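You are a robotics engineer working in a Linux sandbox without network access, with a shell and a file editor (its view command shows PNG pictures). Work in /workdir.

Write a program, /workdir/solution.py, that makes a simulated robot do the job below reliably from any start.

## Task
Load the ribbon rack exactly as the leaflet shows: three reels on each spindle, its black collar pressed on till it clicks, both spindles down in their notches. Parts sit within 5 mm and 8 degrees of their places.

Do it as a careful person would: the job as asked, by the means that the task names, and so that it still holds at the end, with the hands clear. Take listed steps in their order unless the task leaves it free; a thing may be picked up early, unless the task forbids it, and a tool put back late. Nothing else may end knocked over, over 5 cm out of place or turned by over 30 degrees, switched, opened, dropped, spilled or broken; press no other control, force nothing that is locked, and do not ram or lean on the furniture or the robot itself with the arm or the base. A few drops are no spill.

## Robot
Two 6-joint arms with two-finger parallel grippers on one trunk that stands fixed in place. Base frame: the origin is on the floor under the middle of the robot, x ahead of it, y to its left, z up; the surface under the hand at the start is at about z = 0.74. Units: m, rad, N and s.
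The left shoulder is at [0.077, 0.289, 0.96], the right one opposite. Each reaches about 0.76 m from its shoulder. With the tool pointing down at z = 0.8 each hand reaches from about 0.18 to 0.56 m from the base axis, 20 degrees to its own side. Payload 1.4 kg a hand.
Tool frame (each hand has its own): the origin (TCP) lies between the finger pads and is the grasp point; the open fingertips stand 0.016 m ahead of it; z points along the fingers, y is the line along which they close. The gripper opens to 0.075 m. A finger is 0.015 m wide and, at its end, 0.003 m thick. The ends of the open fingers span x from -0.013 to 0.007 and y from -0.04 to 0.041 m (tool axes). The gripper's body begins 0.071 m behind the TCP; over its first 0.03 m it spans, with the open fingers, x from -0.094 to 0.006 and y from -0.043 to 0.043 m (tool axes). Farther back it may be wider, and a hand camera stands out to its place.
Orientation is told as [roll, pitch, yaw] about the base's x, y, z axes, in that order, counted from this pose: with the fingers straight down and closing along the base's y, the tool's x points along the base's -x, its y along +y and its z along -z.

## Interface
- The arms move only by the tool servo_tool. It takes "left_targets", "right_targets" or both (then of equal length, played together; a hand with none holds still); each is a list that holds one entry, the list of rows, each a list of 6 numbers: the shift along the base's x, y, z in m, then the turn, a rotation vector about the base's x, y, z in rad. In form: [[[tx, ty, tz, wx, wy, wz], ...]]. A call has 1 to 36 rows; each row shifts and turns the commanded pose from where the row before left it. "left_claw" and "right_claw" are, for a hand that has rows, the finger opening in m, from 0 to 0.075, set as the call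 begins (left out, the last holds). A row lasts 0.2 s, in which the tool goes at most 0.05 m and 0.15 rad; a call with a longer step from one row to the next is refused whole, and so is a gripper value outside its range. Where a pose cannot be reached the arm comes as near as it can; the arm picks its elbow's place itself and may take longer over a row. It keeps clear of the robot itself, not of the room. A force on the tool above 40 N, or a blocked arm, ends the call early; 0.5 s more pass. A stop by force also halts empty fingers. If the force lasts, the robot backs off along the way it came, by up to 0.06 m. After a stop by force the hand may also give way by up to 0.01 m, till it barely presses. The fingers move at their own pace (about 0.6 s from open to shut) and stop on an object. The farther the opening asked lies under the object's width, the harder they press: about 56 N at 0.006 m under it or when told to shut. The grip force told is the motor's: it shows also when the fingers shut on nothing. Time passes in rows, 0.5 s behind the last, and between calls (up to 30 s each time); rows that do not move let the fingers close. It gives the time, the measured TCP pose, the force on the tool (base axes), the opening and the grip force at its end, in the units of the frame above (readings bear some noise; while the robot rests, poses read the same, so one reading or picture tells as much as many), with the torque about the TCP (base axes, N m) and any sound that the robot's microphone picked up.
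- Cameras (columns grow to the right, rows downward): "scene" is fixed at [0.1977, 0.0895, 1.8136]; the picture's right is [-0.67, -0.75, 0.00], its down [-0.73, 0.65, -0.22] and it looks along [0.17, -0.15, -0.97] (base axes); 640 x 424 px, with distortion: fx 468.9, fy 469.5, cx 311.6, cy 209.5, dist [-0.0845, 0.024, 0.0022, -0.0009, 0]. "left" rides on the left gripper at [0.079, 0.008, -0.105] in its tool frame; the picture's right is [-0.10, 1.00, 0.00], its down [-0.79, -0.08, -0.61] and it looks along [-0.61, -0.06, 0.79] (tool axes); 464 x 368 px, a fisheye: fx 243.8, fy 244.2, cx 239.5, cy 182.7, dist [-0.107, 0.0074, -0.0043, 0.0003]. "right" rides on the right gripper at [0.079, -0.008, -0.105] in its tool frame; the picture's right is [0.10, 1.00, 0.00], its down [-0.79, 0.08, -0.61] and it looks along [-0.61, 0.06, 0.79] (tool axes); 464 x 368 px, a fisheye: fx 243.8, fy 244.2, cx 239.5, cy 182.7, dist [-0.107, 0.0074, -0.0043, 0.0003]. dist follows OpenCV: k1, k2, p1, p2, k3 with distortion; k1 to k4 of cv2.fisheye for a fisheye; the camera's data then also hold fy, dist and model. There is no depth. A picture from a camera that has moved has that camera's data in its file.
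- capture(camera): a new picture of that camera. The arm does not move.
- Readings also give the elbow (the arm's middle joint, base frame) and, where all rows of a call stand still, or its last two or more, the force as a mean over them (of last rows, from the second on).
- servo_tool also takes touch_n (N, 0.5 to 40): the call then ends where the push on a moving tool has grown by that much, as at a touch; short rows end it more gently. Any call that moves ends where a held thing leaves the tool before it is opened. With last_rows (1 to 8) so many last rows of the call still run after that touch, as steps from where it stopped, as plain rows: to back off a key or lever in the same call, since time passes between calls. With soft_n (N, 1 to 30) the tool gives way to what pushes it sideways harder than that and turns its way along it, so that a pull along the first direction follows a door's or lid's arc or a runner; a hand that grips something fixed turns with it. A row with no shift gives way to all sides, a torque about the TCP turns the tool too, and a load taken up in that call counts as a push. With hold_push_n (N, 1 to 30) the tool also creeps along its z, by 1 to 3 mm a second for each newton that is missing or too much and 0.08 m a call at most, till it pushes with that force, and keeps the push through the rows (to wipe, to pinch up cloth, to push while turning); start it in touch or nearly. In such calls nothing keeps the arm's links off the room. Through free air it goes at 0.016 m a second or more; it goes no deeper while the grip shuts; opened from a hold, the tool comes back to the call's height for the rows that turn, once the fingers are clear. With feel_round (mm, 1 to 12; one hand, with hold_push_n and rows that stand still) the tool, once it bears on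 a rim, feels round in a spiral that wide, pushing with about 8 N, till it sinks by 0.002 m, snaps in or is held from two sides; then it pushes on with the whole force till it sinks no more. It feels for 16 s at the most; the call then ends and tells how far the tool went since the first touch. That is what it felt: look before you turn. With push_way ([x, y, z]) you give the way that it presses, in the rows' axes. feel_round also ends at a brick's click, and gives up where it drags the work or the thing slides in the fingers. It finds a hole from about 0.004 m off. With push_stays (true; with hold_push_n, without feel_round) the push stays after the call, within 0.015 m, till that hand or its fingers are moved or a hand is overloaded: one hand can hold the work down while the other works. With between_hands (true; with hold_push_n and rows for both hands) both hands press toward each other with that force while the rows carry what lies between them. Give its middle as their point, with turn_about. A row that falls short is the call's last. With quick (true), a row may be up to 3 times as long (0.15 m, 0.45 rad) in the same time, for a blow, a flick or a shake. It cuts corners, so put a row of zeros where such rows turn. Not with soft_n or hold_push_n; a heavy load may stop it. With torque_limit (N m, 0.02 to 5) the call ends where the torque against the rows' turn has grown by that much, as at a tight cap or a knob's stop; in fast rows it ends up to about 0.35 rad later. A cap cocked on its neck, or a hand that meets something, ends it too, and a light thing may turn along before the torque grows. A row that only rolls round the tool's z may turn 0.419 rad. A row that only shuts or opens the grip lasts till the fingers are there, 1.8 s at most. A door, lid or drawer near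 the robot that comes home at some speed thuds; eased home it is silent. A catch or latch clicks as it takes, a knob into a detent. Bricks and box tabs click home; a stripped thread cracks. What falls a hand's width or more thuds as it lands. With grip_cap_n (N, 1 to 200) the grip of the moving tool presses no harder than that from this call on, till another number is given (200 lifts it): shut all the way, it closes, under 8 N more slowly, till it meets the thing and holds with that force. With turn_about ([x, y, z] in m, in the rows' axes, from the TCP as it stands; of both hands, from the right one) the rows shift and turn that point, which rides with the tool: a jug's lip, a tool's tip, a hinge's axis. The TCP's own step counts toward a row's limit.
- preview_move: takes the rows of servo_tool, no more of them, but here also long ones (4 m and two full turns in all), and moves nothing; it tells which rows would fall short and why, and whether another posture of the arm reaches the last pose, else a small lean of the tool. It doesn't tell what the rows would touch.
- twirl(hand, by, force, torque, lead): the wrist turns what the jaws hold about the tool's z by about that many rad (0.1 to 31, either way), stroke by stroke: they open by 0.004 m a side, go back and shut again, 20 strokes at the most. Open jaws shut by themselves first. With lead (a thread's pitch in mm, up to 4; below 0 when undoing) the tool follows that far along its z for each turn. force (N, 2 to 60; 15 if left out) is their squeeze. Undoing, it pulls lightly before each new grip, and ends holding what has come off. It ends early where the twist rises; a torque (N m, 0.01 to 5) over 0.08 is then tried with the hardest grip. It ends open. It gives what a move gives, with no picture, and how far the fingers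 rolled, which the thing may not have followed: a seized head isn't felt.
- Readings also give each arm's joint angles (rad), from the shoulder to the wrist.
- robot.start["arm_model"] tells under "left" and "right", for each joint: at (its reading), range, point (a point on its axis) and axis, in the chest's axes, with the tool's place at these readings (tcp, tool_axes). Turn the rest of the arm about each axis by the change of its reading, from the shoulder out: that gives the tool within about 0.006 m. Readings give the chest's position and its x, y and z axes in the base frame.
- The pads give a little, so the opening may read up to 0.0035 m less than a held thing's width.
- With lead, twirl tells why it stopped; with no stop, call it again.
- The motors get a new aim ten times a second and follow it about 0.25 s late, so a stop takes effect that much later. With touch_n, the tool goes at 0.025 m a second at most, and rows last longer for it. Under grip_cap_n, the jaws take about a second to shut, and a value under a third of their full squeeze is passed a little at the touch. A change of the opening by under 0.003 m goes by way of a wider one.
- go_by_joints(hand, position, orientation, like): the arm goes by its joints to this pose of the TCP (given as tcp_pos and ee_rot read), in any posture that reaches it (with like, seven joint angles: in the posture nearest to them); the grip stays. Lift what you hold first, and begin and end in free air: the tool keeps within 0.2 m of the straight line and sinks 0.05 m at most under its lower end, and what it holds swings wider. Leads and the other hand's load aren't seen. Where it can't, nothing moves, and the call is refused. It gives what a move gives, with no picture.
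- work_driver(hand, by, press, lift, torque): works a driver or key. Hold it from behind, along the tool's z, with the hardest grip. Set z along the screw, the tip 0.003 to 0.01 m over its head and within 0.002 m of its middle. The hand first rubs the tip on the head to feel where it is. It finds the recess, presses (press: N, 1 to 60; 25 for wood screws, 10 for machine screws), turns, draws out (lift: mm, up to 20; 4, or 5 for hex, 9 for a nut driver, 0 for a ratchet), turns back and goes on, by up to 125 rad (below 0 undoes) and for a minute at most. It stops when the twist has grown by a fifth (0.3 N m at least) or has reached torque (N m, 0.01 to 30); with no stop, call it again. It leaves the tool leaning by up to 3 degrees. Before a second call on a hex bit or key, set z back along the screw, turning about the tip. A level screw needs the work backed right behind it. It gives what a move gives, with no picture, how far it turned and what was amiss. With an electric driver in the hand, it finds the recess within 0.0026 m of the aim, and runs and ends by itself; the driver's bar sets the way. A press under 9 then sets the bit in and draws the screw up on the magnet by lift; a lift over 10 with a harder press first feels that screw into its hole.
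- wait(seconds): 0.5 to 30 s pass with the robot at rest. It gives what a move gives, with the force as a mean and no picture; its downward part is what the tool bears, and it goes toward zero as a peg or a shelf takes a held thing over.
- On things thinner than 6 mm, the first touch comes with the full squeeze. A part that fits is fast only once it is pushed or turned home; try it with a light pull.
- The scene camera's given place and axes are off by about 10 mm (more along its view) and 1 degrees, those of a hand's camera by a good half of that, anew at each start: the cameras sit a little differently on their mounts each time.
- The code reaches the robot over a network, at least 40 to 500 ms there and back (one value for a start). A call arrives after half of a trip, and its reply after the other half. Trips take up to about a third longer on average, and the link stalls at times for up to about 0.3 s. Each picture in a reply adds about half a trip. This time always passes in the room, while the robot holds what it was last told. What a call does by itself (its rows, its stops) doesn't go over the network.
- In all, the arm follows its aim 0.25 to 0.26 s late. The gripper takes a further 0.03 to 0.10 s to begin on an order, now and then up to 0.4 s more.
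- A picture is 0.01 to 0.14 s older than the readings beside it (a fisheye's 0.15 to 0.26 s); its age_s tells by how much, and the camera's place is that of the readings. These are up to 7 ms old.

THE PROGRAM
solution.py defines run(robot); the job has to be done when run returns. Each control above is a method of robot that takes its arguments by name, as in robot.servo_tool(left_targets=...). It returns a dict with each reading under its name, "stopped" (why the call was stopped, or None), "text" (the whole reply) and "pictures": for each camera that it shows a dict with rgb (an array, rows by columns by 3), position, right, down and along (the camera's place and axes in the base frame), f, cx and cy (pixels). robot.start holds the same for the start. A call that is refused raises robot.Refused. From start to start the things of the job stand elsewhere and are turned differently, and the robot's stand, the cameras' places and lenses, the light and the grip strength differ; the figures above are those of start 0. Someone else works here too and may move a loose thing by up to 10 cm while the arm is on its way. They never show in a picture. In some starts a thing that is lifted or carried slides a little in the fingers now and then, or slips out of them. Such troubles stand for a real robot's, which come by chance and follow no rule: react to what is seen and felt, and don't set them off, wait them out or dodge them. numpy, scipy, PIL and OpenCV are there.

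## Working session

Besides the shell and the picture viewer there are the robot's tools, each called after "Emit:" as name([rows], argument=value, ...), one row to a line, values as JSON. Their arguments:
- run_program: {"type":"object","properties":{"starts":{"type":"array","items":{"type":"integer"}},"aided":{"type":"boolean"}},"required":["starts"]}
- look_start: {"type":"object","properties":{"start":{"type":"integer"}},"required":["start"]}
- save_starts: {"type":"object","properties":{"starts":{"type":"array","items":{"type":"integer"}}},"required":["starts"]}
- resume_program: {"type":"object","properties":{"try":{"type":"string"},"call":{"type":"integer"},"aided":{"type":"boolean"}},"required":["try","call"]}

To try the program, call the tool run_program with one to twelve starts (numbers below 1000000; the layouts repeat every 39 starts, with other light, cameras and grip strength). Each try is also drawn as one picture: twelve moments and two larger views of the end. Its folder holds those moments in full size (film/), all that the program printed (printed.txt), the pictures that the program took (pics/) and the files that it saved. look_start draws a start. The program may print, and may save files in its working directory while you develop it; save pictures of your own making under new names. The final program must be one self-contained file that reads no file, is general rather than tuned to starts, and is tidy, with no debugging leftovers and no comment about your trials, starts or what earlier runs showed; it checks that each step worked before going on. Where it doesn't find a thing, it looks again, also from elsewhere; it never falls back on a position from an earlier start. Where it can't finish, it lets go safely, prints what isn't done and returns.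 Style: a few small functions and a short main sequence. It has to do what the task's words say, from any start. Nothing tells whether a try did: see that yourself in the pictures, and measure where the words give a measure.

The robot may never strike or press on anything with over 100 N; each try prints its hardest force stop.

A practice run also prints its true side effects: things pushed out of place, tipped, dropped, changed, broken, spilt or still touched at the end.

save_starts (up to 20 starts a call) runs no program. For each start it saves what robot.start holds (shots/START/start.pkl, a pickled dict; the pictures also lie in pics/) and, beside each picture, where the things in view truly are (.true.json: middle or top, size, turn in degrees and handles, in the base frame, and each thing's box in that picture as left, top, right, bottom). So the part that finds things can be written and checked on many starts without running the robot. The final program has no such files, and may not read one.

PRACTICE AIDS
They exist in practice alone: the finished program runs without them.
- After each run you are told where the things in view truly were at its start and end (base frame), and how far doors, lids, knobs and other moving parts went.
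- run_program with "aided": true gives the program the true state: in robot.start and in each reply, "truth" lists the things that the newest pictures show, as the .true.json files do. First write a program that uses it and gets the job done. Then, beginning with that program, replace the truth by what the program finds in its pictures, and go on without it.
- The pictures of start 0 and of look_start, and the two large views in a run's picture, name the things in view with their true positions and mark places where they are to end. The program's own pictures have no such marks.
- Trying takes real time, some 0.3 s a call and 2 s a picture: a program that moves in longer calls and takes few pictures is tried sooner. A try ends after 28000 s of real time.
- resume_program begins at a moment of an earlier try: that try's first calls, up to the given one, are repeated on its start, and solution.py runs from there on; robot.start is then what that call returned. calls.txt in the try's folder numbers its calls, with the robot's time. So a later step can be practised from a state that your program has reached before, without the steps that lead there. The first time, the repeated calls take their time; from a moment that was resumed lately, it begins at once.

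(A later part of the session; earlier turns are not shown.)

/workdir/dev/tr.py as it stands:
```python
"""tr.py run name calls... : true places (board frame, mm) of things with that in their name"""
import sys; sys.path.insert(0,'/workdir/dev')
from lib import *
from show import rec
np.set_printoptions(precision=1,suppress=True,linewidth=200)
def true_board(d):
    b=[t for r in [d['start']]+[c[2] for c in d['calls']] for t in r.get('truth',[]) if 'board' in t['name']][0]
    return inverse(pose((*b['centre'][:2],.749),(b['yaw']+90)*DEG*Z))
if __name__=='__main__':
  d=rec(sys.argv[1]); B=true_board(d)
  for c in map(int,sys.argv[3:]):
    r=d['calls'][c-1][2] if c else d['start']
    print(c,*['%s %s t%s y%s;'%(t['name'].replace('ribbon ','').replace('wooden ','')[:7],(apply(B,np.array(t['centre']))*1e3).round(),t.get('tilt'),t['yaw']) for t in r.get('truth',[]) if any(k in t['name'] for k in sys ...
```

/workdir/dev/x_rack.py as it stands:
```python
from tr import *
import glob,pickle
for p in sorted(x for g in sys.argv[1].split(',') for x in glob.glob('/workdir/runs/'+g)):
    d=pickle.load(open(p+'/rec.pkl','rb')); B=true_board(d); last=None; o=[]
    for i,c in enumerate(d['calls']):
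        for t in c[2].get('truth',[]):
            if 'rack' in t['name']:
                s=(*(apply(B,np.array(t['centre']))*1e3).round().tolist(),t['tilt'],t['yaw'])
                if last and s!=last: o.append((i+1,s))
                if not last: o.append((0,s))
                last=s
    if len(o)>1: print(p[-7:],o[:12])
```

Emit:
run_program(starts=[83,84,85,86,87,88,89,90,91,92,93,94], aided=true)

```text
start 83: the program ran to its end; ended at 2150 s after 629 calls; force stops 0; side effects: none; picture: runs/024_start83/film.png
truly, at the start (base frame, m): wooden spindle middle [0.301, 0.323, 0.813], turned 13.0 degrees; red ribbon reel middle [0.528, -0.154, 0.76], turned -101.0 degrees; white ribbon reel middle [0.434, 0.318, 0.76], turned 106.0 degrees; green ribbon reel middle [0.324, 0.156, 0.76], turned -15.0 degrees; wooden spindle middle [0.636, -0.224, 0.751], turned -93.0 degrees; blue ribbon reel middle [0.437, -0.342, 0.751], turned -169.0 degrees; yellow ribbon reel middle [0.513, 0.218, 0.76], turned 100.0 degrees; pink ribbon reel middle [0.329, -0.23, 0.76], turned 178.0 degrees; black collar middle [0.407, 0.4, 0.746], turned -52.0 degrees; black collar middle [0.509, -0.077, 0.755], turned -65.0 degrees; ribbon rack middle [0.41, 0.035, 0.796], turned -90.0 degrees; ribbon project board middle [0.39, 0.035, 0.754], turned -90.0 degrees
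truly, at the end (base frame, m): wooden spindle middle [0.45, 0.034, 0.831], turned 0.0 degrees; red ribbon reel middle [0.37, 0.058, 0.804], turned 0.0 degrees; white ribbon reel middle [0.37, 0.035, 0.804], turned 180.0 degrees; green ribbon reel middle [0.37, 0.013, 0.804], turned 180.0 degrees; wooden spindle middle [0.37, 0.035, 0.805], turned 180.0 degrees; blue ribbon reel middle [0.45, 0.057, 0.83], turned 0.0 degrees; yellow ribbon reel middle [0.45, 0.034, 0.83], turned 180.0 degrees; pink ribbon reel middle [0.45, 0.011, 0.83], turned 0.0 degrees; black collar middle [0.45, -0.006, 0.831], turned 0.0 degrees; black collar middle [0.37, -0.005, 0.805], turned 180.0 degrees

start 84: the program ran to its end; ended at 1437 s after 403 calls; force stops 0; side effects: none; picture: runs/024_start84/film.png
truly, at the start (base frame, m): wooden spindle middle [0.4, 0.282, 0.804], turned 130.0 degrees; red ribbon reel middle [0.499, -0.23, 0.758], turned -86.0 degrees; white ribbon reel middle [0.25, 0.078, 0.76], turned -168.0 degrees; green ribbon reel middle [0.325, 0.263, 0.76], turned 38.0 degrees; wooden spindle middle [0.242, -0.088, 0.813], turned 65.0 degrees; blue ribbon reel middle [0.197, -0.342, 0.76], turned -23.0 degrees; yellow ribbon reel middle [0.392, 0.052, 0.76], turned 46.0 degrees; pink ribbon reel middle [0.454, -0.377, 0.76], turned -96.0 degrees; black collar middle [0.41, -0.214, 0.755], turned -22.0 degrees; black collar middle [0.493, -0.151, 0.754], turned 50.0 degrees; ribbon rack middle [0.36, -0.065, 0.796], turned -90.0 degrees; ribbon project board middle [0.34, -0.065, 0.754], turned -90.0 degrees
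truly, at the end (base frame, m): wooden spindle middle [0.4, 0.282, 0.804], turned 130.0 degrees; red ribbon reel middle [0.34, -0.199, 0.791], turned -63.0 degrees; white ribbon reel middle [0.339, -0.199, 0.813], turned 127.0 degrees; green ribbon reel middle [0.34, -0.2, 0.835], turned -99.0 degrees; wooden spindle middle [0.34, -0.2, 0.814], turned 27.0 degrees; blue ribbon reel middle [0.197, -0.342, 0.76], turned -23.0 degrees; yellow ribbon reel middle [0.392, 0.052, 0.76], turned 46.0 degrees; pink ribbon reel middle [0.454, -0.377, 0.76], turned -96.0 degrees; black collar middle [0.34, -0.2, 0.854], turned 129.0 degrees; black collar middle [0.3, 0.17, 0.755], turned 74.0 degrees; ribbon rack middle [0.36, -0.065, 0.796], turned -90.0 degrees; ribbon project board middle [0.34, -0.065, 0.754], turned -90.0 degrees

start 85: the program ran to its end; ended at 564 s after 337 calls; force stops 0; side effects: none; picture: runs/024_start85/film.png
truly, at the start (base frame, m): wooden spindle middle [0.321, 0.044, 0.813], turned -130.0 degrees; red ribbon reel middle [0.328, -0.07, 0.76], turned -174.0 degrees; white ribbon reel middle [0.355, 0.117, 0.76], turned 33.0 degrees; green ribbon reel middle [0.548, 0.121, 0.76], turned 113.0 degrees; wooden spindle middle [0.284, -0.291, 0.804], turned 88.0 degrees; blue ribbon reel middle [0.353, -0.265, 0.76], turned 91.0 degrees; yellow ribbon reel middle [0.364, 0.33, 0.759], turned -35.0 degrees; pink ribbon reel middle [0.506, -0.29, 0.76], turned 1.0 degrees; black collar middle [0.548, 0.29, 0.755], turned -73.0 degrees; black collar middle [0.402, -0.346, 0.755], turned 136.0 degrees; ribbon rack middle [0.46, -0.015, 0.796], turned -90.0 degrees; ribbon project board middle [0.44, -0.015, 0.754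], turned -90.0 degrees
truly, at the end (base frame, m): wooden spindle middle [0.5, -0.015, 0.831], turned 0.0 degrees; red ribbon reel middle [0.42, 0.008, 0.804], turned 0.0 degrees; white ribbon reel middle [0.421, -0.014, 0.804], turned 180.0 degrees; green ribbon reel middle [0.42, -0.037, 0.804], turned 0.0 degrees; wooden spindle middle [0.421, -0.015, 0.805], turned 0.0 degrees; blue ribbon reel middle [0.5, 0.008, 0.83], turned 0.0 degrees; yellow ribbon reel middle [0.5, -0.016, 0.83], turned 180.0 degrees; pink ribbon reel middle [0.5, -0.038, 0.83], turned -180.0 degrees; black collar middle [0.5, -0.055, 0.831], turned 0.0 degrees; black collar middle [0.421, -0.055, 0.805], turned 0.0 degrees

start 86: the program ran to its end; ended at 2250 s after 624 calls; force stops 0; side effects: none; picture: runs/024_start86/film.png
truly, at the start (base frame, m): wooden spindle middle [0.323, -0.164, 0.813], turned 50.0 degrees; red ribbon reel middle [0.395, -0.346, 0.751], turned -149.0 degrees; white ribbon reel middle [0.235, 0.349, 0.76], turned 68.0 degrees; green ribbon reel middle [0.402, 0.271, 0.76], turned 172.0 degrees; wooden spindle middle [0.365, 0.137, 0.813], turned -9.0 degrees; blue ribbon reel middle [0.204, -0.205, 0.76], turned -88.0 degrees; yellow ribbon reel middle [0.207, 0.088, 0.76], turned 178.0 degrees; pink ribbon reel middle [0.384, -0.242, 0.76], turned -105.0 degrees; black collar middle [0.228, 0.186, 0.755], turned -179.0 degrees; black collar middle [0.264, -0.289, 0.755], turned 164.0 degrees; ribbon rack middle [0.36, 0.035, 0.796], turned -90.0 degrees; ribbon project board middle [0.34, 0.035, 0.754], turned -90.0 degrees; ribbon leaflet middle [0.632, 0.103, 0.873], turned -91.0 degrees
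truly, at the end (base frame, m): wooden spindle middle [0.32, 0.035, 0.805], turned -180.0 degrees; red ribbon reel middle [0.32, 0.058, 0.804], turned -180.0 degrees; white ribbon reel middle [0.32, 0.035, 0.804], turned -180.0 degrees; green ribbon reel middle [0.32, 0.012, 0.804], turned 0.0 degrees; wooden spindle middle [0.4, 0.036, 0.831], turned 180.0 degrees; blue ribbon reel middle [0.4, 0.059, 0.83], turned 0.0 degrees; yellow ribbon reel middle [0.4, 0.035, 0.83], turned 0.0 degrees; pink ribbon reel middle [0.4, 0.013, 0.83], turned 0.0 degrees; ribbon rack middle [0.36, 0.035, 0.796], turned -90.0 degrees

start 87: the program ran to its end; ended at 686 s after 379 calls; force stops 0; side effects: none; picture: runs/024_start87/film.png
truly, at the start (base frame, m): wooden spindle middle [0.598, -0.073, 0.804], turned -169.0 degrees; red ribbon reel middle [0.433, -0.344, 0.76], turned 145.0 degrees; white ribbon reel middle [0.56, 0.249, 0.76], turned 6.0 degrees; green ribbon reel middle [0.436, 0.204, 0.76], turned 98.0 degrees; wooden spindle middle [0.604, 0.041, 0.804], turned -166.0 degrees; blue ribbon reel middle [0.385, -0.132, 0.76], turned 15.0 degrees; yellow ribbon reel middle [0.452, 0.374, 0.751], turned 28.0 degrees; pink ribbon reel middle [0.332, -0.331, 0.76], turned -66.0 degrees; black collar middle [0.456, 0.291, 0.755], turned 156.0 degrees; black collar middle [0.557, -0.194, 0.755], turned 84.0 degrees; ribbon rack middle [0.46, -0.015, 0.796], turned -90.0 degrees; ribbon project board middle [0.44, -0.015, 0.754], turned -90.0 degrees
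truly, at the end (base frame, m): wooden spindle middle [0.419, -0.015, 0.805], turned 0.0 degrees; red ribbon reel middle [0.42, 0.008, 0.804], turned 0.0 degrees; white ribbon reel middle [0.42, -0.015, 0.804], turned -180.0 degrees; green ribbon reel middle [0.42, -0.037, 0.804], turned -180.0 degrees; wooden spindle middle [0.5, -0.014, 0.831], turned 0.0 degrees; blue ribbon reel middle [0.5, 0.009, 0.83], turned -180.0 degrees; yellow ribbon reel middle [0.5, -0.015, 0.83], turned 0.0 degrees; pink ribbon reel middle [0.5, -0.037, 0.83], turned -180.0 degrees; black collar middle [0.5, -0.054, 0.831], turned -180.0 degrees; black collar middle [0.42, -0.055, 0.805], turned 0.0 degrees

start 88: the program ran to its end; ended at 575 s after 315 calls; force stops 0; side effects: none; picture: runs/024_start88/film.png
truly, at the start (base frame, m): wooden spindle middle [0.277, 0.334, 0.813], turned -130.0 degrees; red ribbon reel middle [0.299, -0.268, 0.76], turned 167.0 degrees; white ribbon reel middle [0.441, 0.4, 0.756], turned -64.0 degrees; green ribbon reel middle [0.303, 0.244, 0.76], turned 30.0 degrees; wooden spindle middle [0.403, -0.317, 0.804], turned -2.0 degrees; blue ribbon reel middle [0.408, -0.159, 0.76], turned -171.0 degrees; yellow ribbon reel middle [0.473, 0.164, 0.76], turned 108.0 degrees; pink ribbon reel middle [0.498, -0.13, 0.76], turned -158.0 degrees; black collar middle [0.236, 0.015, 0.753], turned 145.0 degrees; black collar middle [0.391, -0.242, 0.755], turned -160.0 degrees; ribbon rack middle [0.41, 0.035, 0.796], turned -90.0 degrees; ribbon project board middle [0.39, 0.035, 0.754], turned -90.0 degrees; ribbon leaflet middle [0.687, 0.141, 0.873], turned -85.0 degrees
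truly, at the end (base frame, m): wooden spindle middle [0.45, 0.036, 0.831], turned 179.0 degrees; red ribbon reel middle [0.371, 0.058, 0.804], turned 0.0 degrees; white ribbon reel middle [0.371, 0.034, 0.804], turned 0.0 degrees; green ribbon reel middle [0.371, 0.012, 0.804], turned 0.0 degrees; wooden spindle middle [0.371, 0.035, 0.805], turned 180.0 degrees; blue ribbon reel middle [0.45, 0.059, 0.83], turned 0.0 degrees; yellow ribbon reel middle [0.45, 0.036, 0.83], turned 0.0 degrees; pink ribbon reel middle [0.45, 0.014, 0.83], turned 0.0 degrees; black collar middle [0.371, -0.006, 0.805], turned 0.0 degrees; black collar middle [0.45, -0.005, 0.831], turned 0.0 degrees

start 89: the program ran to its end; ended at 1941 s after 503 calls; force stops 0; side effects: none; picture: runs/024_start89/film.png
truly, at the start (base frame, m): wooden spindle middle [0.488, 0.097, 0.813], turned -98.0 degrees; red ribbon reel middle [0.317, -0.163, 0.76], turned 123.0 degrees; white ribbon reel middle [0.279, 0.398, 0.756], turned -126.0 degrees; green ribbon reel middle [0.418, 0.352, 0.76], turned -21.0 degrees; wooden spindle middle [0.486, 0.172, 0.813], turned -155.0 degrees; blue ribbon reel middle [0.498, -0.242, 0.758], turned -93.0 degrees; yellow ribbon reel middle [0.33, 0.275, 0.76], turned -17.0 degrees; pink ribbon reel middle [0.195, -0.1, 0.76], turned 76.0 degrees; black collar middle [0.23, 0.079, 0.755], turned -175.0 degrees; black collar middle [0.389, -0.342, 0.746], turned 1.0 degrees; ribbon rack middle [0.36, 0.035, 0.796], turned -90.0 degrees; ribbon project board middle [0.34, 0.035, 0.754], turned -90.0 degrees; ribbon leaflet middle [0.67, -0.028, 0.873], turned -99.0 degrees
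truly, at the end (base frame, m): wooden spindle middle [0.32, 0.036, 0.805], turned 0.0 degrees; red ribbon reel middle [0.319, 0.059, 0.804], turned 0.0 degrees; white ribbon reel middle [0.32, 0.035, 0.804], turned 0.0 degrees; green ribbon reel middle [0.319, 0.013, 0.804], turned 0.0 degrees; wooden spindle middle [0.486, 0.172, 0.813], turned -155.0 degrees; blue ribbon reel middle [0.498, -0.242, 0.758], turned -93.0 degrees; yellow ribbon reel middle [0.33, 0.275, 0.76], turned -17.0 degrees; pink ribbon reel middle [0.195, -0.1, 0.76], turned 76.0 degrees; black collar middle [0.32, -0.004, 0.805], turned 0.0 degrees; black collar middle [0.389, -0.342, 0.746], turned 1.0 degrees; ribbon leaflet middle [0.67, -0.028, 0.873], turned -99.0 degrees; ribbon rack middle [0.36, 0.035, 0.796], turned -90.0 degrees; ribbon project board middle [0.34, 0.035, 0.754], turned -90.0 degrees

start 90: the program ran to its end; ended at 2150 s after 626 calls; force stops 0; side effects: none; picture: runs/024_start90/film.png
truly, at the start (base frame, m): wooden spindle middle [0.243, 0.034, 0.813], turned -6.0 degrees; red ribbon reel middle [0.491, -0.202, 0.76], turned -14.0 degrees; white ribbon reel middle [0.429, 0.208, 0.76], turned 29.0 degrees; green ribbon reel middle [0.411, 0.301, 0.76], turned -95.0 degrees; wooden spindle middle [0.472, -0.32, 0.804], turned 69.0 degrees; blue ribbon reel middle [0.263, -0.21, 0.76], turned 143.0 degrees; yellow ribbon reel middle [0.398, 0.412, 0.751], turned 81.0 degrees; pink ribbon reel middle [0.359, -0.197, 0.76], turned 119.0 degrees; black collar middle [0.311, 0.272, 0.755], turned 24.0 degrees; black collar middle [0.343, -0.064, 0.755], turned 146.0 degrees; ribbon rack middle [0.41, 0.035, 0.796], turned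 -90.0 degrees; ribbon project board middle [0.39, 0.035, 0.754], turned -90.0 degrees; ribbon leaflet middle [0.657, 0.023, 0.873], turned -90.0 degrees
truly, at the end (base frame, m): wooden spindle middle [0.37, 0.036, 0.805], turned 180.0 degrees; red ribbon reel middle [0.37, 0.059, 0.804], turned 180.0 degrees; white ribbon reel middle [0.37, 0.036, 0.804], turned 180.0 degrees; green ribbon reel middle [0.37, 0.014, 0.804], turned 0.0 degrees; wooden spindle middle [0.45, 0.036, 0.831], turned 0.0 degrees; blue ribbon reel middle [0.45, 0.059, 0.83], turned 0.0 degrees; yellow ribbon reel middle [0.45, 0.035, 0.83], turned -180.0 degrees; pink ribbon reel middle [0.45, 0.013, 0.83], turned 0.0 degrees; black collar middle [0.45, -0.004, 0.831], turned 180.0 degrees; black collar middle [0.37, -0.004, 0.805], turned 0.0 degrees

start 91: the program ran to its end; ended at 598 s after 322 calls; force stops 0; side effects: none; picture: runs/024_start91/film.png
truly, at the start (base frame, m): wooden spindle middle [0.331, -0.215, 0.813], turned -69.0 degrees; red ribbon reel middle [0.512, -0.216, 0.76], turned -16.0 degrees; white ribbon reel middle [0.261, -0.033, 0.76], turned 31.0 degrees; green ribbon reel middle [0.243, 0.092, 0.76], turned 176.0 degrees; wooden spindle middle [0.276, -0.158, 0.813], turned -177.0 degrees; blue ribbon reel middle [0.427, -0.246, 0.76], turned 12.0 degrees; yellow ribbon reel middle [0.546, -0.052, 0.759], turned -86.0 degrees; pink ribbon reel middle [0.419, -0.41, 0.759], turned 160.0 degrees; black collar middle [0.245, 0.208, 0.755], turned 55.0 degrees; black collar middle [0.521, -0.444, 0.746], turned -169.0 degrees; ribbon rack middle [0.41, -0.065, 0.796], turned -90.0 degrees; ribbon project board middle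 [0.39, -0.065, 0.754], turned -90.0 degrees; ribbon leaflet middle [0.707, -0.102, 0.873], turned -86.0 degrees
truly, at the end (base frame, m): wooden spindle middle [0.369, -0.065, 0.805], turned -180.0 degrees; red ribbon reel middle [0.37, -0.043, 0.804], turned -180.0 degrees; white ribbon reel middle [0.369, -0.066, 0.804], turned -180.0 degrees; green ribbon reel middle [0.37, -0.088, 0.804], turned 0.0 degrees; wooden spindle middle [0.45, -0.064, 0.831], turned 0.0 degrees; blue ribbon reel middle [0.45, -0.041, 0.83], turned 180.0 degrees; yellow ribbon reel middle [0.45, -0.065, 0.83], turned 0.0 degrees; pink ribbon reel middle [0.45, -0.087, 0.83], turned 0.0 degrees; black collar middle [0.45, -0.104, 0.831], turned 180.0 degrees; black collar middle [0.369, -0.105, 0.805], turned 0.0 degrees

start 92: the program ran to its end; ended at 189 s after 88 calls; force stops 0; side effects: none; picture: runs/024_start92/film.png
truly, at the start (base frame, m): wooden spindle middle [0.41, -0.111, 0.813], turned -118.0 degrees; red ribbon reel middle [0.515, -0.174, 0.756], turned -101.0 degrees; white ribbon reel middle [0.475, 0.331, 0.76], turned 150.0 degrees; green ribbon reel middle [0.197, 0.372, 0.76], turned 80.0 degrees; wooden spindle middle [0.32, -0.014, 0.813], turned 61.0 degrees; blue ribbon reel middle [0.457, -0.288, 0.751], turned 33.0 degrees; yellow ribbon reel middle [0.478, 0.244, 0.76], turned 144.0 degrees; pink ribbon reel middle [0.283, -0.249, 0.76], turned 0.0 degrees; black collar middle [0.421, -0.055, 0.755], turned 173.0 degrees; black collar middle [0.184, -0.123, 0.753], turned -109.0 degrees; ribbon rack middle [0.36, 0.085, 0.796], turned -90.0 degrees; ribbon project board middle [0.34, 0.085, 0.754], turned -90.0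 degrees; ribbon leaflet middle [0.646, 0.149, 0.873], turned -91.0 degrees
truly, at the end (base frame, m): wooden spindle middle [0.41, -0.111, 0.813], turned -118.0 degrees; red ribbon reel middle [0.339, -0.05, 0.791], turned -84.0 degrees; white ribbon reel middle [0.34, -0.051, 0.813], turned 60.0 degrees; wooden spindle middle [0.34, -0.05, 0.814], turned 64.0 degrees; blue ribbon reel middle [0.457, -0.288, 0.751], turned 33.0 degrees; yellow ribbon reel middle [0.478, 0.244, 0.76], turned 144.0 degrees; pink ribbon reel middle [0.283, -0.249, 0.76], turned 0.0 degrees; black collar middle [0.421, -0.055, 0.755], turned 173.0 degrees; black collar middle [0.184, -0.123, 0.753], turned -109.0 degrees; ribbon rack middle [0.36, 0.085, 0.796], turned -90.0 degrees; ribbon project board middle [0.34, 0.085, 0.754], turned -90.0 degrees; ribbon leaflet middle [0.646, 0.149, 0.873], turned -91.0 degrees

start 93: the program ran to its end; ended at 1839 s after 563 calls; force stops 0; side effects: none; picture: runs/024_start93/film.png
truly, at the start (base frame, m): wooden spindle middle [0.301, 0.407, 0.804], turned -63.0 degrees; red ribbon reel middle [0.472, -0.17, 0.76], turned 34.0 degrees; white ribbon reel middle [0.216, 0.261, 0.76], turned -35.0 degrees; green ribbon reel middle [0.332, 0.237, 0.76], turned -72.0 degrees; wooden spindle middle [0.343, -0.162, 0.813], turned 104.0 degrees; blue ribbon reel middle [0.206, -0.258, 0.76], turned -175.0 degrees; yellow ribbon reel middle [0.47, 0.168, 0.76], turned -80.0 degrees; pink ribbon reel middle [0.336, -0.355, 0.751], turned 73.0 degrees; black collar middle [0.205, -0.069, 0.755], turned -11.0 degrees; black collar middle [0.466, -0.078, 0.755], turned 122.0 degrees; ribbon rack middle [0.36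, 0.035, 0.796], turned -90.0 degrees; ribbon project board middle [0.34, 0.035, 0.754], turned -90.0 degrees
truly, at the end (base frame, m): wooden spindle middle [0.4, 0.036, 0.831], turned 0.0 degrees; red ribbon reel middle [0.32, 0.057, 0.804], turned -180.0 degrees; white ribbon reel middle [0.32, 0.033, 0.804], turned -180.0 degrees; green ribbon reel middle [0.32, 0.011, 0.804], turned -180.0 degrees; wooden spindle middle [0.32, 0.034, 0.805], turned 0.0 degrees; blue ribbon reel middle [0.399, 0.059, 0.83], turned -180.0 degrees; yellow ribbon reel middle [0.4, 0.035, 0.83], turned -1.0 degrees; pink ribbon reel middle [0.4, 0.013, 0.83], turned 180.0 degrees; black collar middle [0.4, -0.004, 0.831], turned -180.0 degrees; black collar middle [0.32, -0.006, 0.805], turned 0.0 degrees

start 94: the program ran to its end; ended at 636 s after 378 calls; force stops 0; side effects: none; picture: runs/024_start94/film.png
truly, at the start (base frame, m): wooden spindle middle [0.3, -0.023, 0.813], turned -174.0 degrees; red ribbon reel middle [0.37, -0.447, 0.751], turned 155.0 degrees; white ribbon reel middle [0.41, 0.137, 0.76], turned -115.0 degrees; green ribbon reel middle [0.396, 0.266, 0.76], turned -107.0 degrees; wooden spindle middle [0.587, 0.063, 0.813], turned 165.0 degrees; blue ribbon reel middle [0.498, -0.342, 0.76], turned 179.0 degrees; yellow ribbon reel middle [0.518, 0.122, 0.76], turned 20.0 degrees; pink ribbon reel middle [0.332, -0.321, 0.76], turned -87.0 degrees; black collar middle [0.394, 0.063, 0.755], turned 93.0 degrees; black collar middle [0.419, -0.318, 0.755], turned -146.0 degrees; ribbon rack middle [0.46, -0.065, 0.796], turned -90.0 degrees; ribbon project board middle [0.44, -0.065, 0.754], turned -90.0 degrees
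truly, at the end (base frame, m): wooden spindle middle [0.421, -0.063, 0.805], turned 0.0 degrees; red ribbon reel middle [0.42, -0.041, 0.804], turned 0.0 degrees; white ribbon reel middle [0.42, -0.063, 0.804], turned 0.0 degrees; green ribbon reel middle [0.421, -0.085, 0.804], turned -180.0 degrees; wooden spindle middle [0.5, -0.065, 0.831], turned 0.0 degrees; blue ribbon reel middle [0.5, -0.043, 0.83], turned 0.0 degrees; yellow ribbon reel middle [0.501, -0.066, 0.83], turned -180.0 degrees; pink ribbon reel middle [0.501, -0.088, 0.83], turned -180.0 degrees; black collar middle [0.5, -0.105, 0.831], turned 0.0 degrees; black collar middle [0.421, -0.103, 0.805], turned 0.0 degrees
```

```bash
cd /workdir; python3 dev/sum.py "024*"; python3 dev/x_rack.py "024*" | cut -c1-250
```

```text
== 024_start83 layout 5 OK | 629  2135s  | takes 13 | pecks 1 | snaps 2
    303   585s the spindle part is not where it was.
    303   585s SEEK spindle
    341   749s the spindle part is nowhere to be seen.
   y", line 1499, in persist / recover(cell) / ~~~~~~~^^^^^^ / File "solution.py", line 1576, in <lambda> / new=lambda *a,**k: f(old,*a,**k) / ~^^^^^^^^^^^^ / File "solution.py", line 1642, in _ / if D['n']>int(open('/workdir/dev/maxset.txt').read()): raise KeyError('dev limit') / ^^^^^^^^^^^^^^^^^^^^^^^^^^^ / KeyError: 'dev limit'
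== 024_start84 layout 6 BAD spindle:137 red:159 white:137 green:119 collar:109 spindle:149 blue:369 yellow:136 pink:304 collar:115 | 403  1432s  | takes 9 | pecks 4 whi@91:4xr99 | snaps 1
     21    65s the collar part lies otherwise than planned.
     30    87s the collar part cannot be left there as it is held.
    195   417s the spindle part is not where it was.
    195   417s SEEK spindle
    228   567s the spindle part is nowhere to be seen.
   y", line 1499, in persist / recover(cell) / ~~~~~~~^^^^^^ / File "solution.py", line 1576, in <lambda> / new=lambda *a,**k: f(old,*a,**k) / ~^^^^^^^^^^^^ / File "solution.py", line 1642, in _ / if D['n']>int(open('/workdir/dev/maxset.txt').read()): raise KeyError('dev limit') / ^^^^^^^^^^^^^^^^^^^^^^^^^^^ / KeyError: 'dev limit'
== 024_start85 layout 7 OK | 337   563s  | takes 15 | pecks 3 whi@64:3xr99 | snaps 2
== 024_start86 layout 8 BAD collar:9000 collar:9000 | 624  2243s  | takes 13 | pecks 2 | snaps 2
    298   576s the spindle part is not where it was.
    298   576s SEEK spindle
    335   757s the spindle part is nowhere to be seen.
   y", line 1499, in persist / recover(cell) / ~~~~~~~^^^^^^ / File "solution.py", line 1576, in <lambda> / new=lambda *a,**k: f(old,*a,**k) / ~^^^^^^^^^^^^ / File "solution.py", line 1642, in _ / if D['n']>int(open('/workdir/dev/maxset.txt').read()): raise KeyError('dev limit') / ^^^^^^^^^^^^^^^^^^^^^^^^^^^ / KeyError: 'dev limit'
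== 024_start87 layout 9 OK | 379   686s  | takes 17 | pecks 2 | snaps 2
== 024_start88 layout 10 OK | 315   575s  | takes 13 | pecks 4 | snaps 2
== 024_start89 layout 11 BAD spindle:84 blue:324 yellow:259 pink:245 collar:84 | 503  1938s  | takes 6 | pecks 3 | snaps 1
    169   371s the spindle part is not where it was.
    169   371s SEEK spindle
    210   547s the spindle part is nowhere to be seen.
   y", line 1499, in persist / recover(cell) / ~~~~~~~^^^^^^ / File "solution.py", line 1576, in <lambda> / new=lambda *a,**k: f(old,*a,**k) / ~^^^^^^^^^^^^ / File "solution.py", line 1642, in _ / if D['n']>int(open('/workdir/dev/maxset.txt').read()): raise KeyError('dev limit') / ^^^^^^^^^^^^^^^^^^^^^^^^^^^ / KeyError: 'dev limit'
== 024_start90 layout 12 BAD collar:84 | 626  2144s  | takes 14 | pecks 6 spi@46:4xr19 | snaps 2
    288   552s the collar part is not where it was.
    341   654s the spindle part is not where it was.
    341   654s SEEK spindle
    379   852s the spindle part is nowhere to be seen.
   y", line 1499, in persist / recover(cell) / ~~~~~~~^^^^^^ / File "solution.py", line 1576, in <lambda> / new=lambda *a,**k: f(old,*a,**k) / ~^^^^^^^^^^^^ / File "solution.py", line 1642, in _ / if D['n']>int(open('/workdir/dev/maxset.txt').read()): raise KeyError('dev limit') / ^^^^^^^^^^^^^^^^^^^^^^^^^^^ / KeyError: 'dev limit'
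== 024_start91 layout 13 OK | 322   598s  | takes 13 | pecks 5 | snaps 2
== 024_start92 layout 14 BAD spindle:137 red:160 white:139 green:335 collar:151 spindle:149 blue:408 yellow:190 pink:341 collar:127 | 88   163s E | takes 3 | pecks 1 | snaps 0
     87   163s no hand gets the green part to its place.
   y", line 1499, in persist / recover(cell) / ~~~~~~~^^^^^^ / File "solution.py", line 1576, in <lambda> / new=lambda *a,**k: f(old,*a,**k) / ~^^^^^^^^^^^^ / File "solution.py", line 1642, in _ / if D['n']>int(open('/workdir/dev/maxset.txt').read()): raise KeyError('dev limit') / ^^^^^^^^^^^^^^^^^^^^^^^^^^^ / KeyError: 'dev limit'
== 024_start93 layout 15 OK | 563  1834s  | takes 16 | pecks 0 | snaps 2
     76   176s the white part is not where it was.
    187   401s the blue part is not where it was.
    189   405s SEEK blue
    317   699s the spindle part is not where it was.
    317   699s SEEK spindle
    358   854s the spindle part is nowhere to be seen.
   y", line 1499, in persist / recover(cell) / ~~~~~~~^^^^^^ / File "solution.py", line 1576, in <lambda> / new=lambda *a,**k: f(old,*a,**k) / ~^^^^^^^^^^^^ / File "solution.py", line 1642, in _ / if D['n']>int(open('/workdir/dev/maxset.txt').read()): raise KeyError('dev limit') / ^^^^^^^^^^^^^^^^^^^^^^^^^^^ / KeyError: 'dev limit'
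== 024_start94 layout 16 OK | 378   636s  | takes 16 | pecks 6 | snaps 2
    159   259s the spindle part is not where it was.
    159   259s SEEK spindle
```

```bash
cd /workdir && for s in 83 84 86 89 90 93 94; do grep -B6 -m1 "the spindle part is not where" runs/024_start$s/log.txt | grep -v "match\|glide" | cut -c1-170 | sed "s/^/$s/"; done; grep -h "loc spindle 4" runs/024*/log.txt | awk '{printf "%s ", $6}'; python3 dev/ov.py 24/84 3 110 193 -193 194 && cp view/m.png view/a.png;  python3 dev/ov.py 24/89 3 110 167 -167 169 && python3 -c "
import cv2,numpy as np
cv2.imwrite('view/m.png',np.vstack([cv2.imread('view/a.png'),cv2.imread('view/m.png')]))"
```

```text
83 302   585s      travel l [ 13.5  29.2 201. ] lag [ 0.5 -2.8 -1. ] F [-1.8  1.5 -0.6] 
83 303   585s   look l  720/883 [-0.  -0.   1.  -0.2  0.2  0.1]
83 303   585s     loc spindle 4 0.39 [39.2 38.9] at [59.2 62.6 83.1] moved [-0.4  0.1  0.4] axis [  0.4 -57.3  -1.1]
83 303   585s PRINT Setback: the spindle part is not where it was.
84 195   417s   look r  640/868 [-0.3 -0.4 -0.2 -0.1  0.1  0. ]
84 195   417s     loc spindle 4 0.38 [39.3 38.4 42.1] at [  -0.1 -131.7    0.7] moved [0.1 0.6 0.6] axis [ 0.1 -1.5 57.3]
84 195   417s PRINT Setback: the spindle part is not where it was.
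86 297   576s      travel l [ 14.1  27.  201.7] lag [-0.1 -0.6 -1.7] F [-0.6 -0.1  0.4] 
86 298   576s   look l  751/938 [-0.6 -0.5  0.9 -0.2  0.1 -0.1]
86 298   576s     loc spindle 4 0.37 [36.9 40. ] at [59.2 63.9 82.4] moved [-0.4  1.4  0.1] axis [  0.4 -57.3  -0.7]
86 298   576s PRINT Setback: the spindle part is not where it was.
89 168   371s      travel l [-56.2  38.7 202.4] lag [-1.4 -1.4 -2.4] F [1.5 1.  0.3] 
89 169   371s   look l  623/947 [-1.6 -0.9 -1.1  0.2 -0.1 -0.1]
89 169   371s     loc spindle 4 0.41 [41.5 42.4] at [-20.3  63.4  55. ] moved [-0.4  0.9 -0.6] axis [ -0.1 -57.3  -0.1]
89 169   371s PRINT Setback: the spindle part is not where it was.
90 340   654s      travel l [ 11.4  25.6 200.1] lag [ 2.6  0.7 -0. ] F [-1.8  1.3 -0.2] 
90 341   654s   look l  804/927 [-0.4 -0.5  0.8 -0.2  0.1 -0. ]
90 341   654s     loc spindle 4 0.35 [35.3 40.1] at [59.4 64.1 83.2] moved [-0.4  1.6  0.6] axis [  0.2 -57.3  -1. ]
90 341   654s PRINT Setback: the spindle part is not where it was.
93 316   699s      travel l [ 21.9  37.2 201.1] lag [ 0.7  0.2 -1.1] F [ 0.1 -0.7  0.5] 
93 317   699s   look l  697/831 [-0.2 -0.7  0.4 -0.1  0.1 -0. ]
93 317   699s     loc spindle 4 0.41 [41.4 42.6] at [59.7 64.  81.6] moved [-0.4  1.5 -0.4] axis [ -0.1 -57.3  -0.4]
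93 317   699s PRINT Setback: the spindle part is not where it was.
94 159   259s   look r  653/835 [-0.5 -0.1 -0.3  0.   0.   0.1]
94 159   259s     loc spindle 4 0.38 [38.4 32.7 45.9] at [   1.2 -132.9    1. ] moved [ 0.2 -0.1  0.7] axis [-0.7 -1.4 57.3]
94 159   259s PRINT Setback: the spindle part is not where it was.
0.87 0.86 0.51 0.51 0.55 0.70 0.38 0.39 0.46 0.38 0.61 0.82 0.47 0.47 0.64 0.66 0.32 0.55 0.58 0.60 0.50 0.50 0.55 0.51 0.39 0.37 0.42 0.42 0.46 0.46 0.58 0.55 0.36 0.51 0.57 0.56 0.55 0.55 0.53 0.60 0.46 0.46 0.57 0.57 0.42 0.41 0.73 0.85 0.45 0.45 0.62 0.68 0.40 0.35 0.60 0.54 0.48 0.48 0.52 0.57 0.38 0.45 0.59 0.66 0.51 0.51 0.63 0.70 0.40 0.41 0.47 0.38 0.72 0.72 0.44 0.44 0.53 0.59 0.39 0.48 Traceback (most recent call last):
  File "/workdir/dev/ov.py", line 25, in <module>
    v=noted(d,abs(int(c))); im=overlay(v,[mk(*p) for p in v.note['parts']][:2],sc,half,dots=int(c)>0); cv2.putText(im,c,(3,14),0,.5,(255,255,0),1); ims.append(im)
  File "/workdir/dev/ov.py", line 6, in noted
    n=[x for x in d['notes'] if x['call']==call][0]; v=View(d['calls'][call-1][2]['pictures'][n['cam']])
      ~~~~~~~~~~~~~~~~~~~~~~~~~~~~~~~~~~~~~~~~~~^^^
IndexError: list index out of range
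Traceback (most recent call last):
  File "/workdir/dev/ov.py", line 25, in <module>
    v=noted(d,abs(int(c))); im=overlay(v,[mk(*p) for p in v.note['parts']][:2],sc,half,dots=int(c)>0); cv2.putText(im,c,(3,14),0,.5,(255,255,0),1); ims.append(im)
  File "/workdir/dev/ov.py", line 6, in noted
    n=[x for x in d['notes'] if x['call']==call][0]; v=View(d['calls'][call-1][2]['pictures'][n['cam']])
      ~~~~~~~~~~~~~~~~~~~~~~~~~~~~~~~~~~~~~~~~~~^^^
IndexError: list index out of range
```

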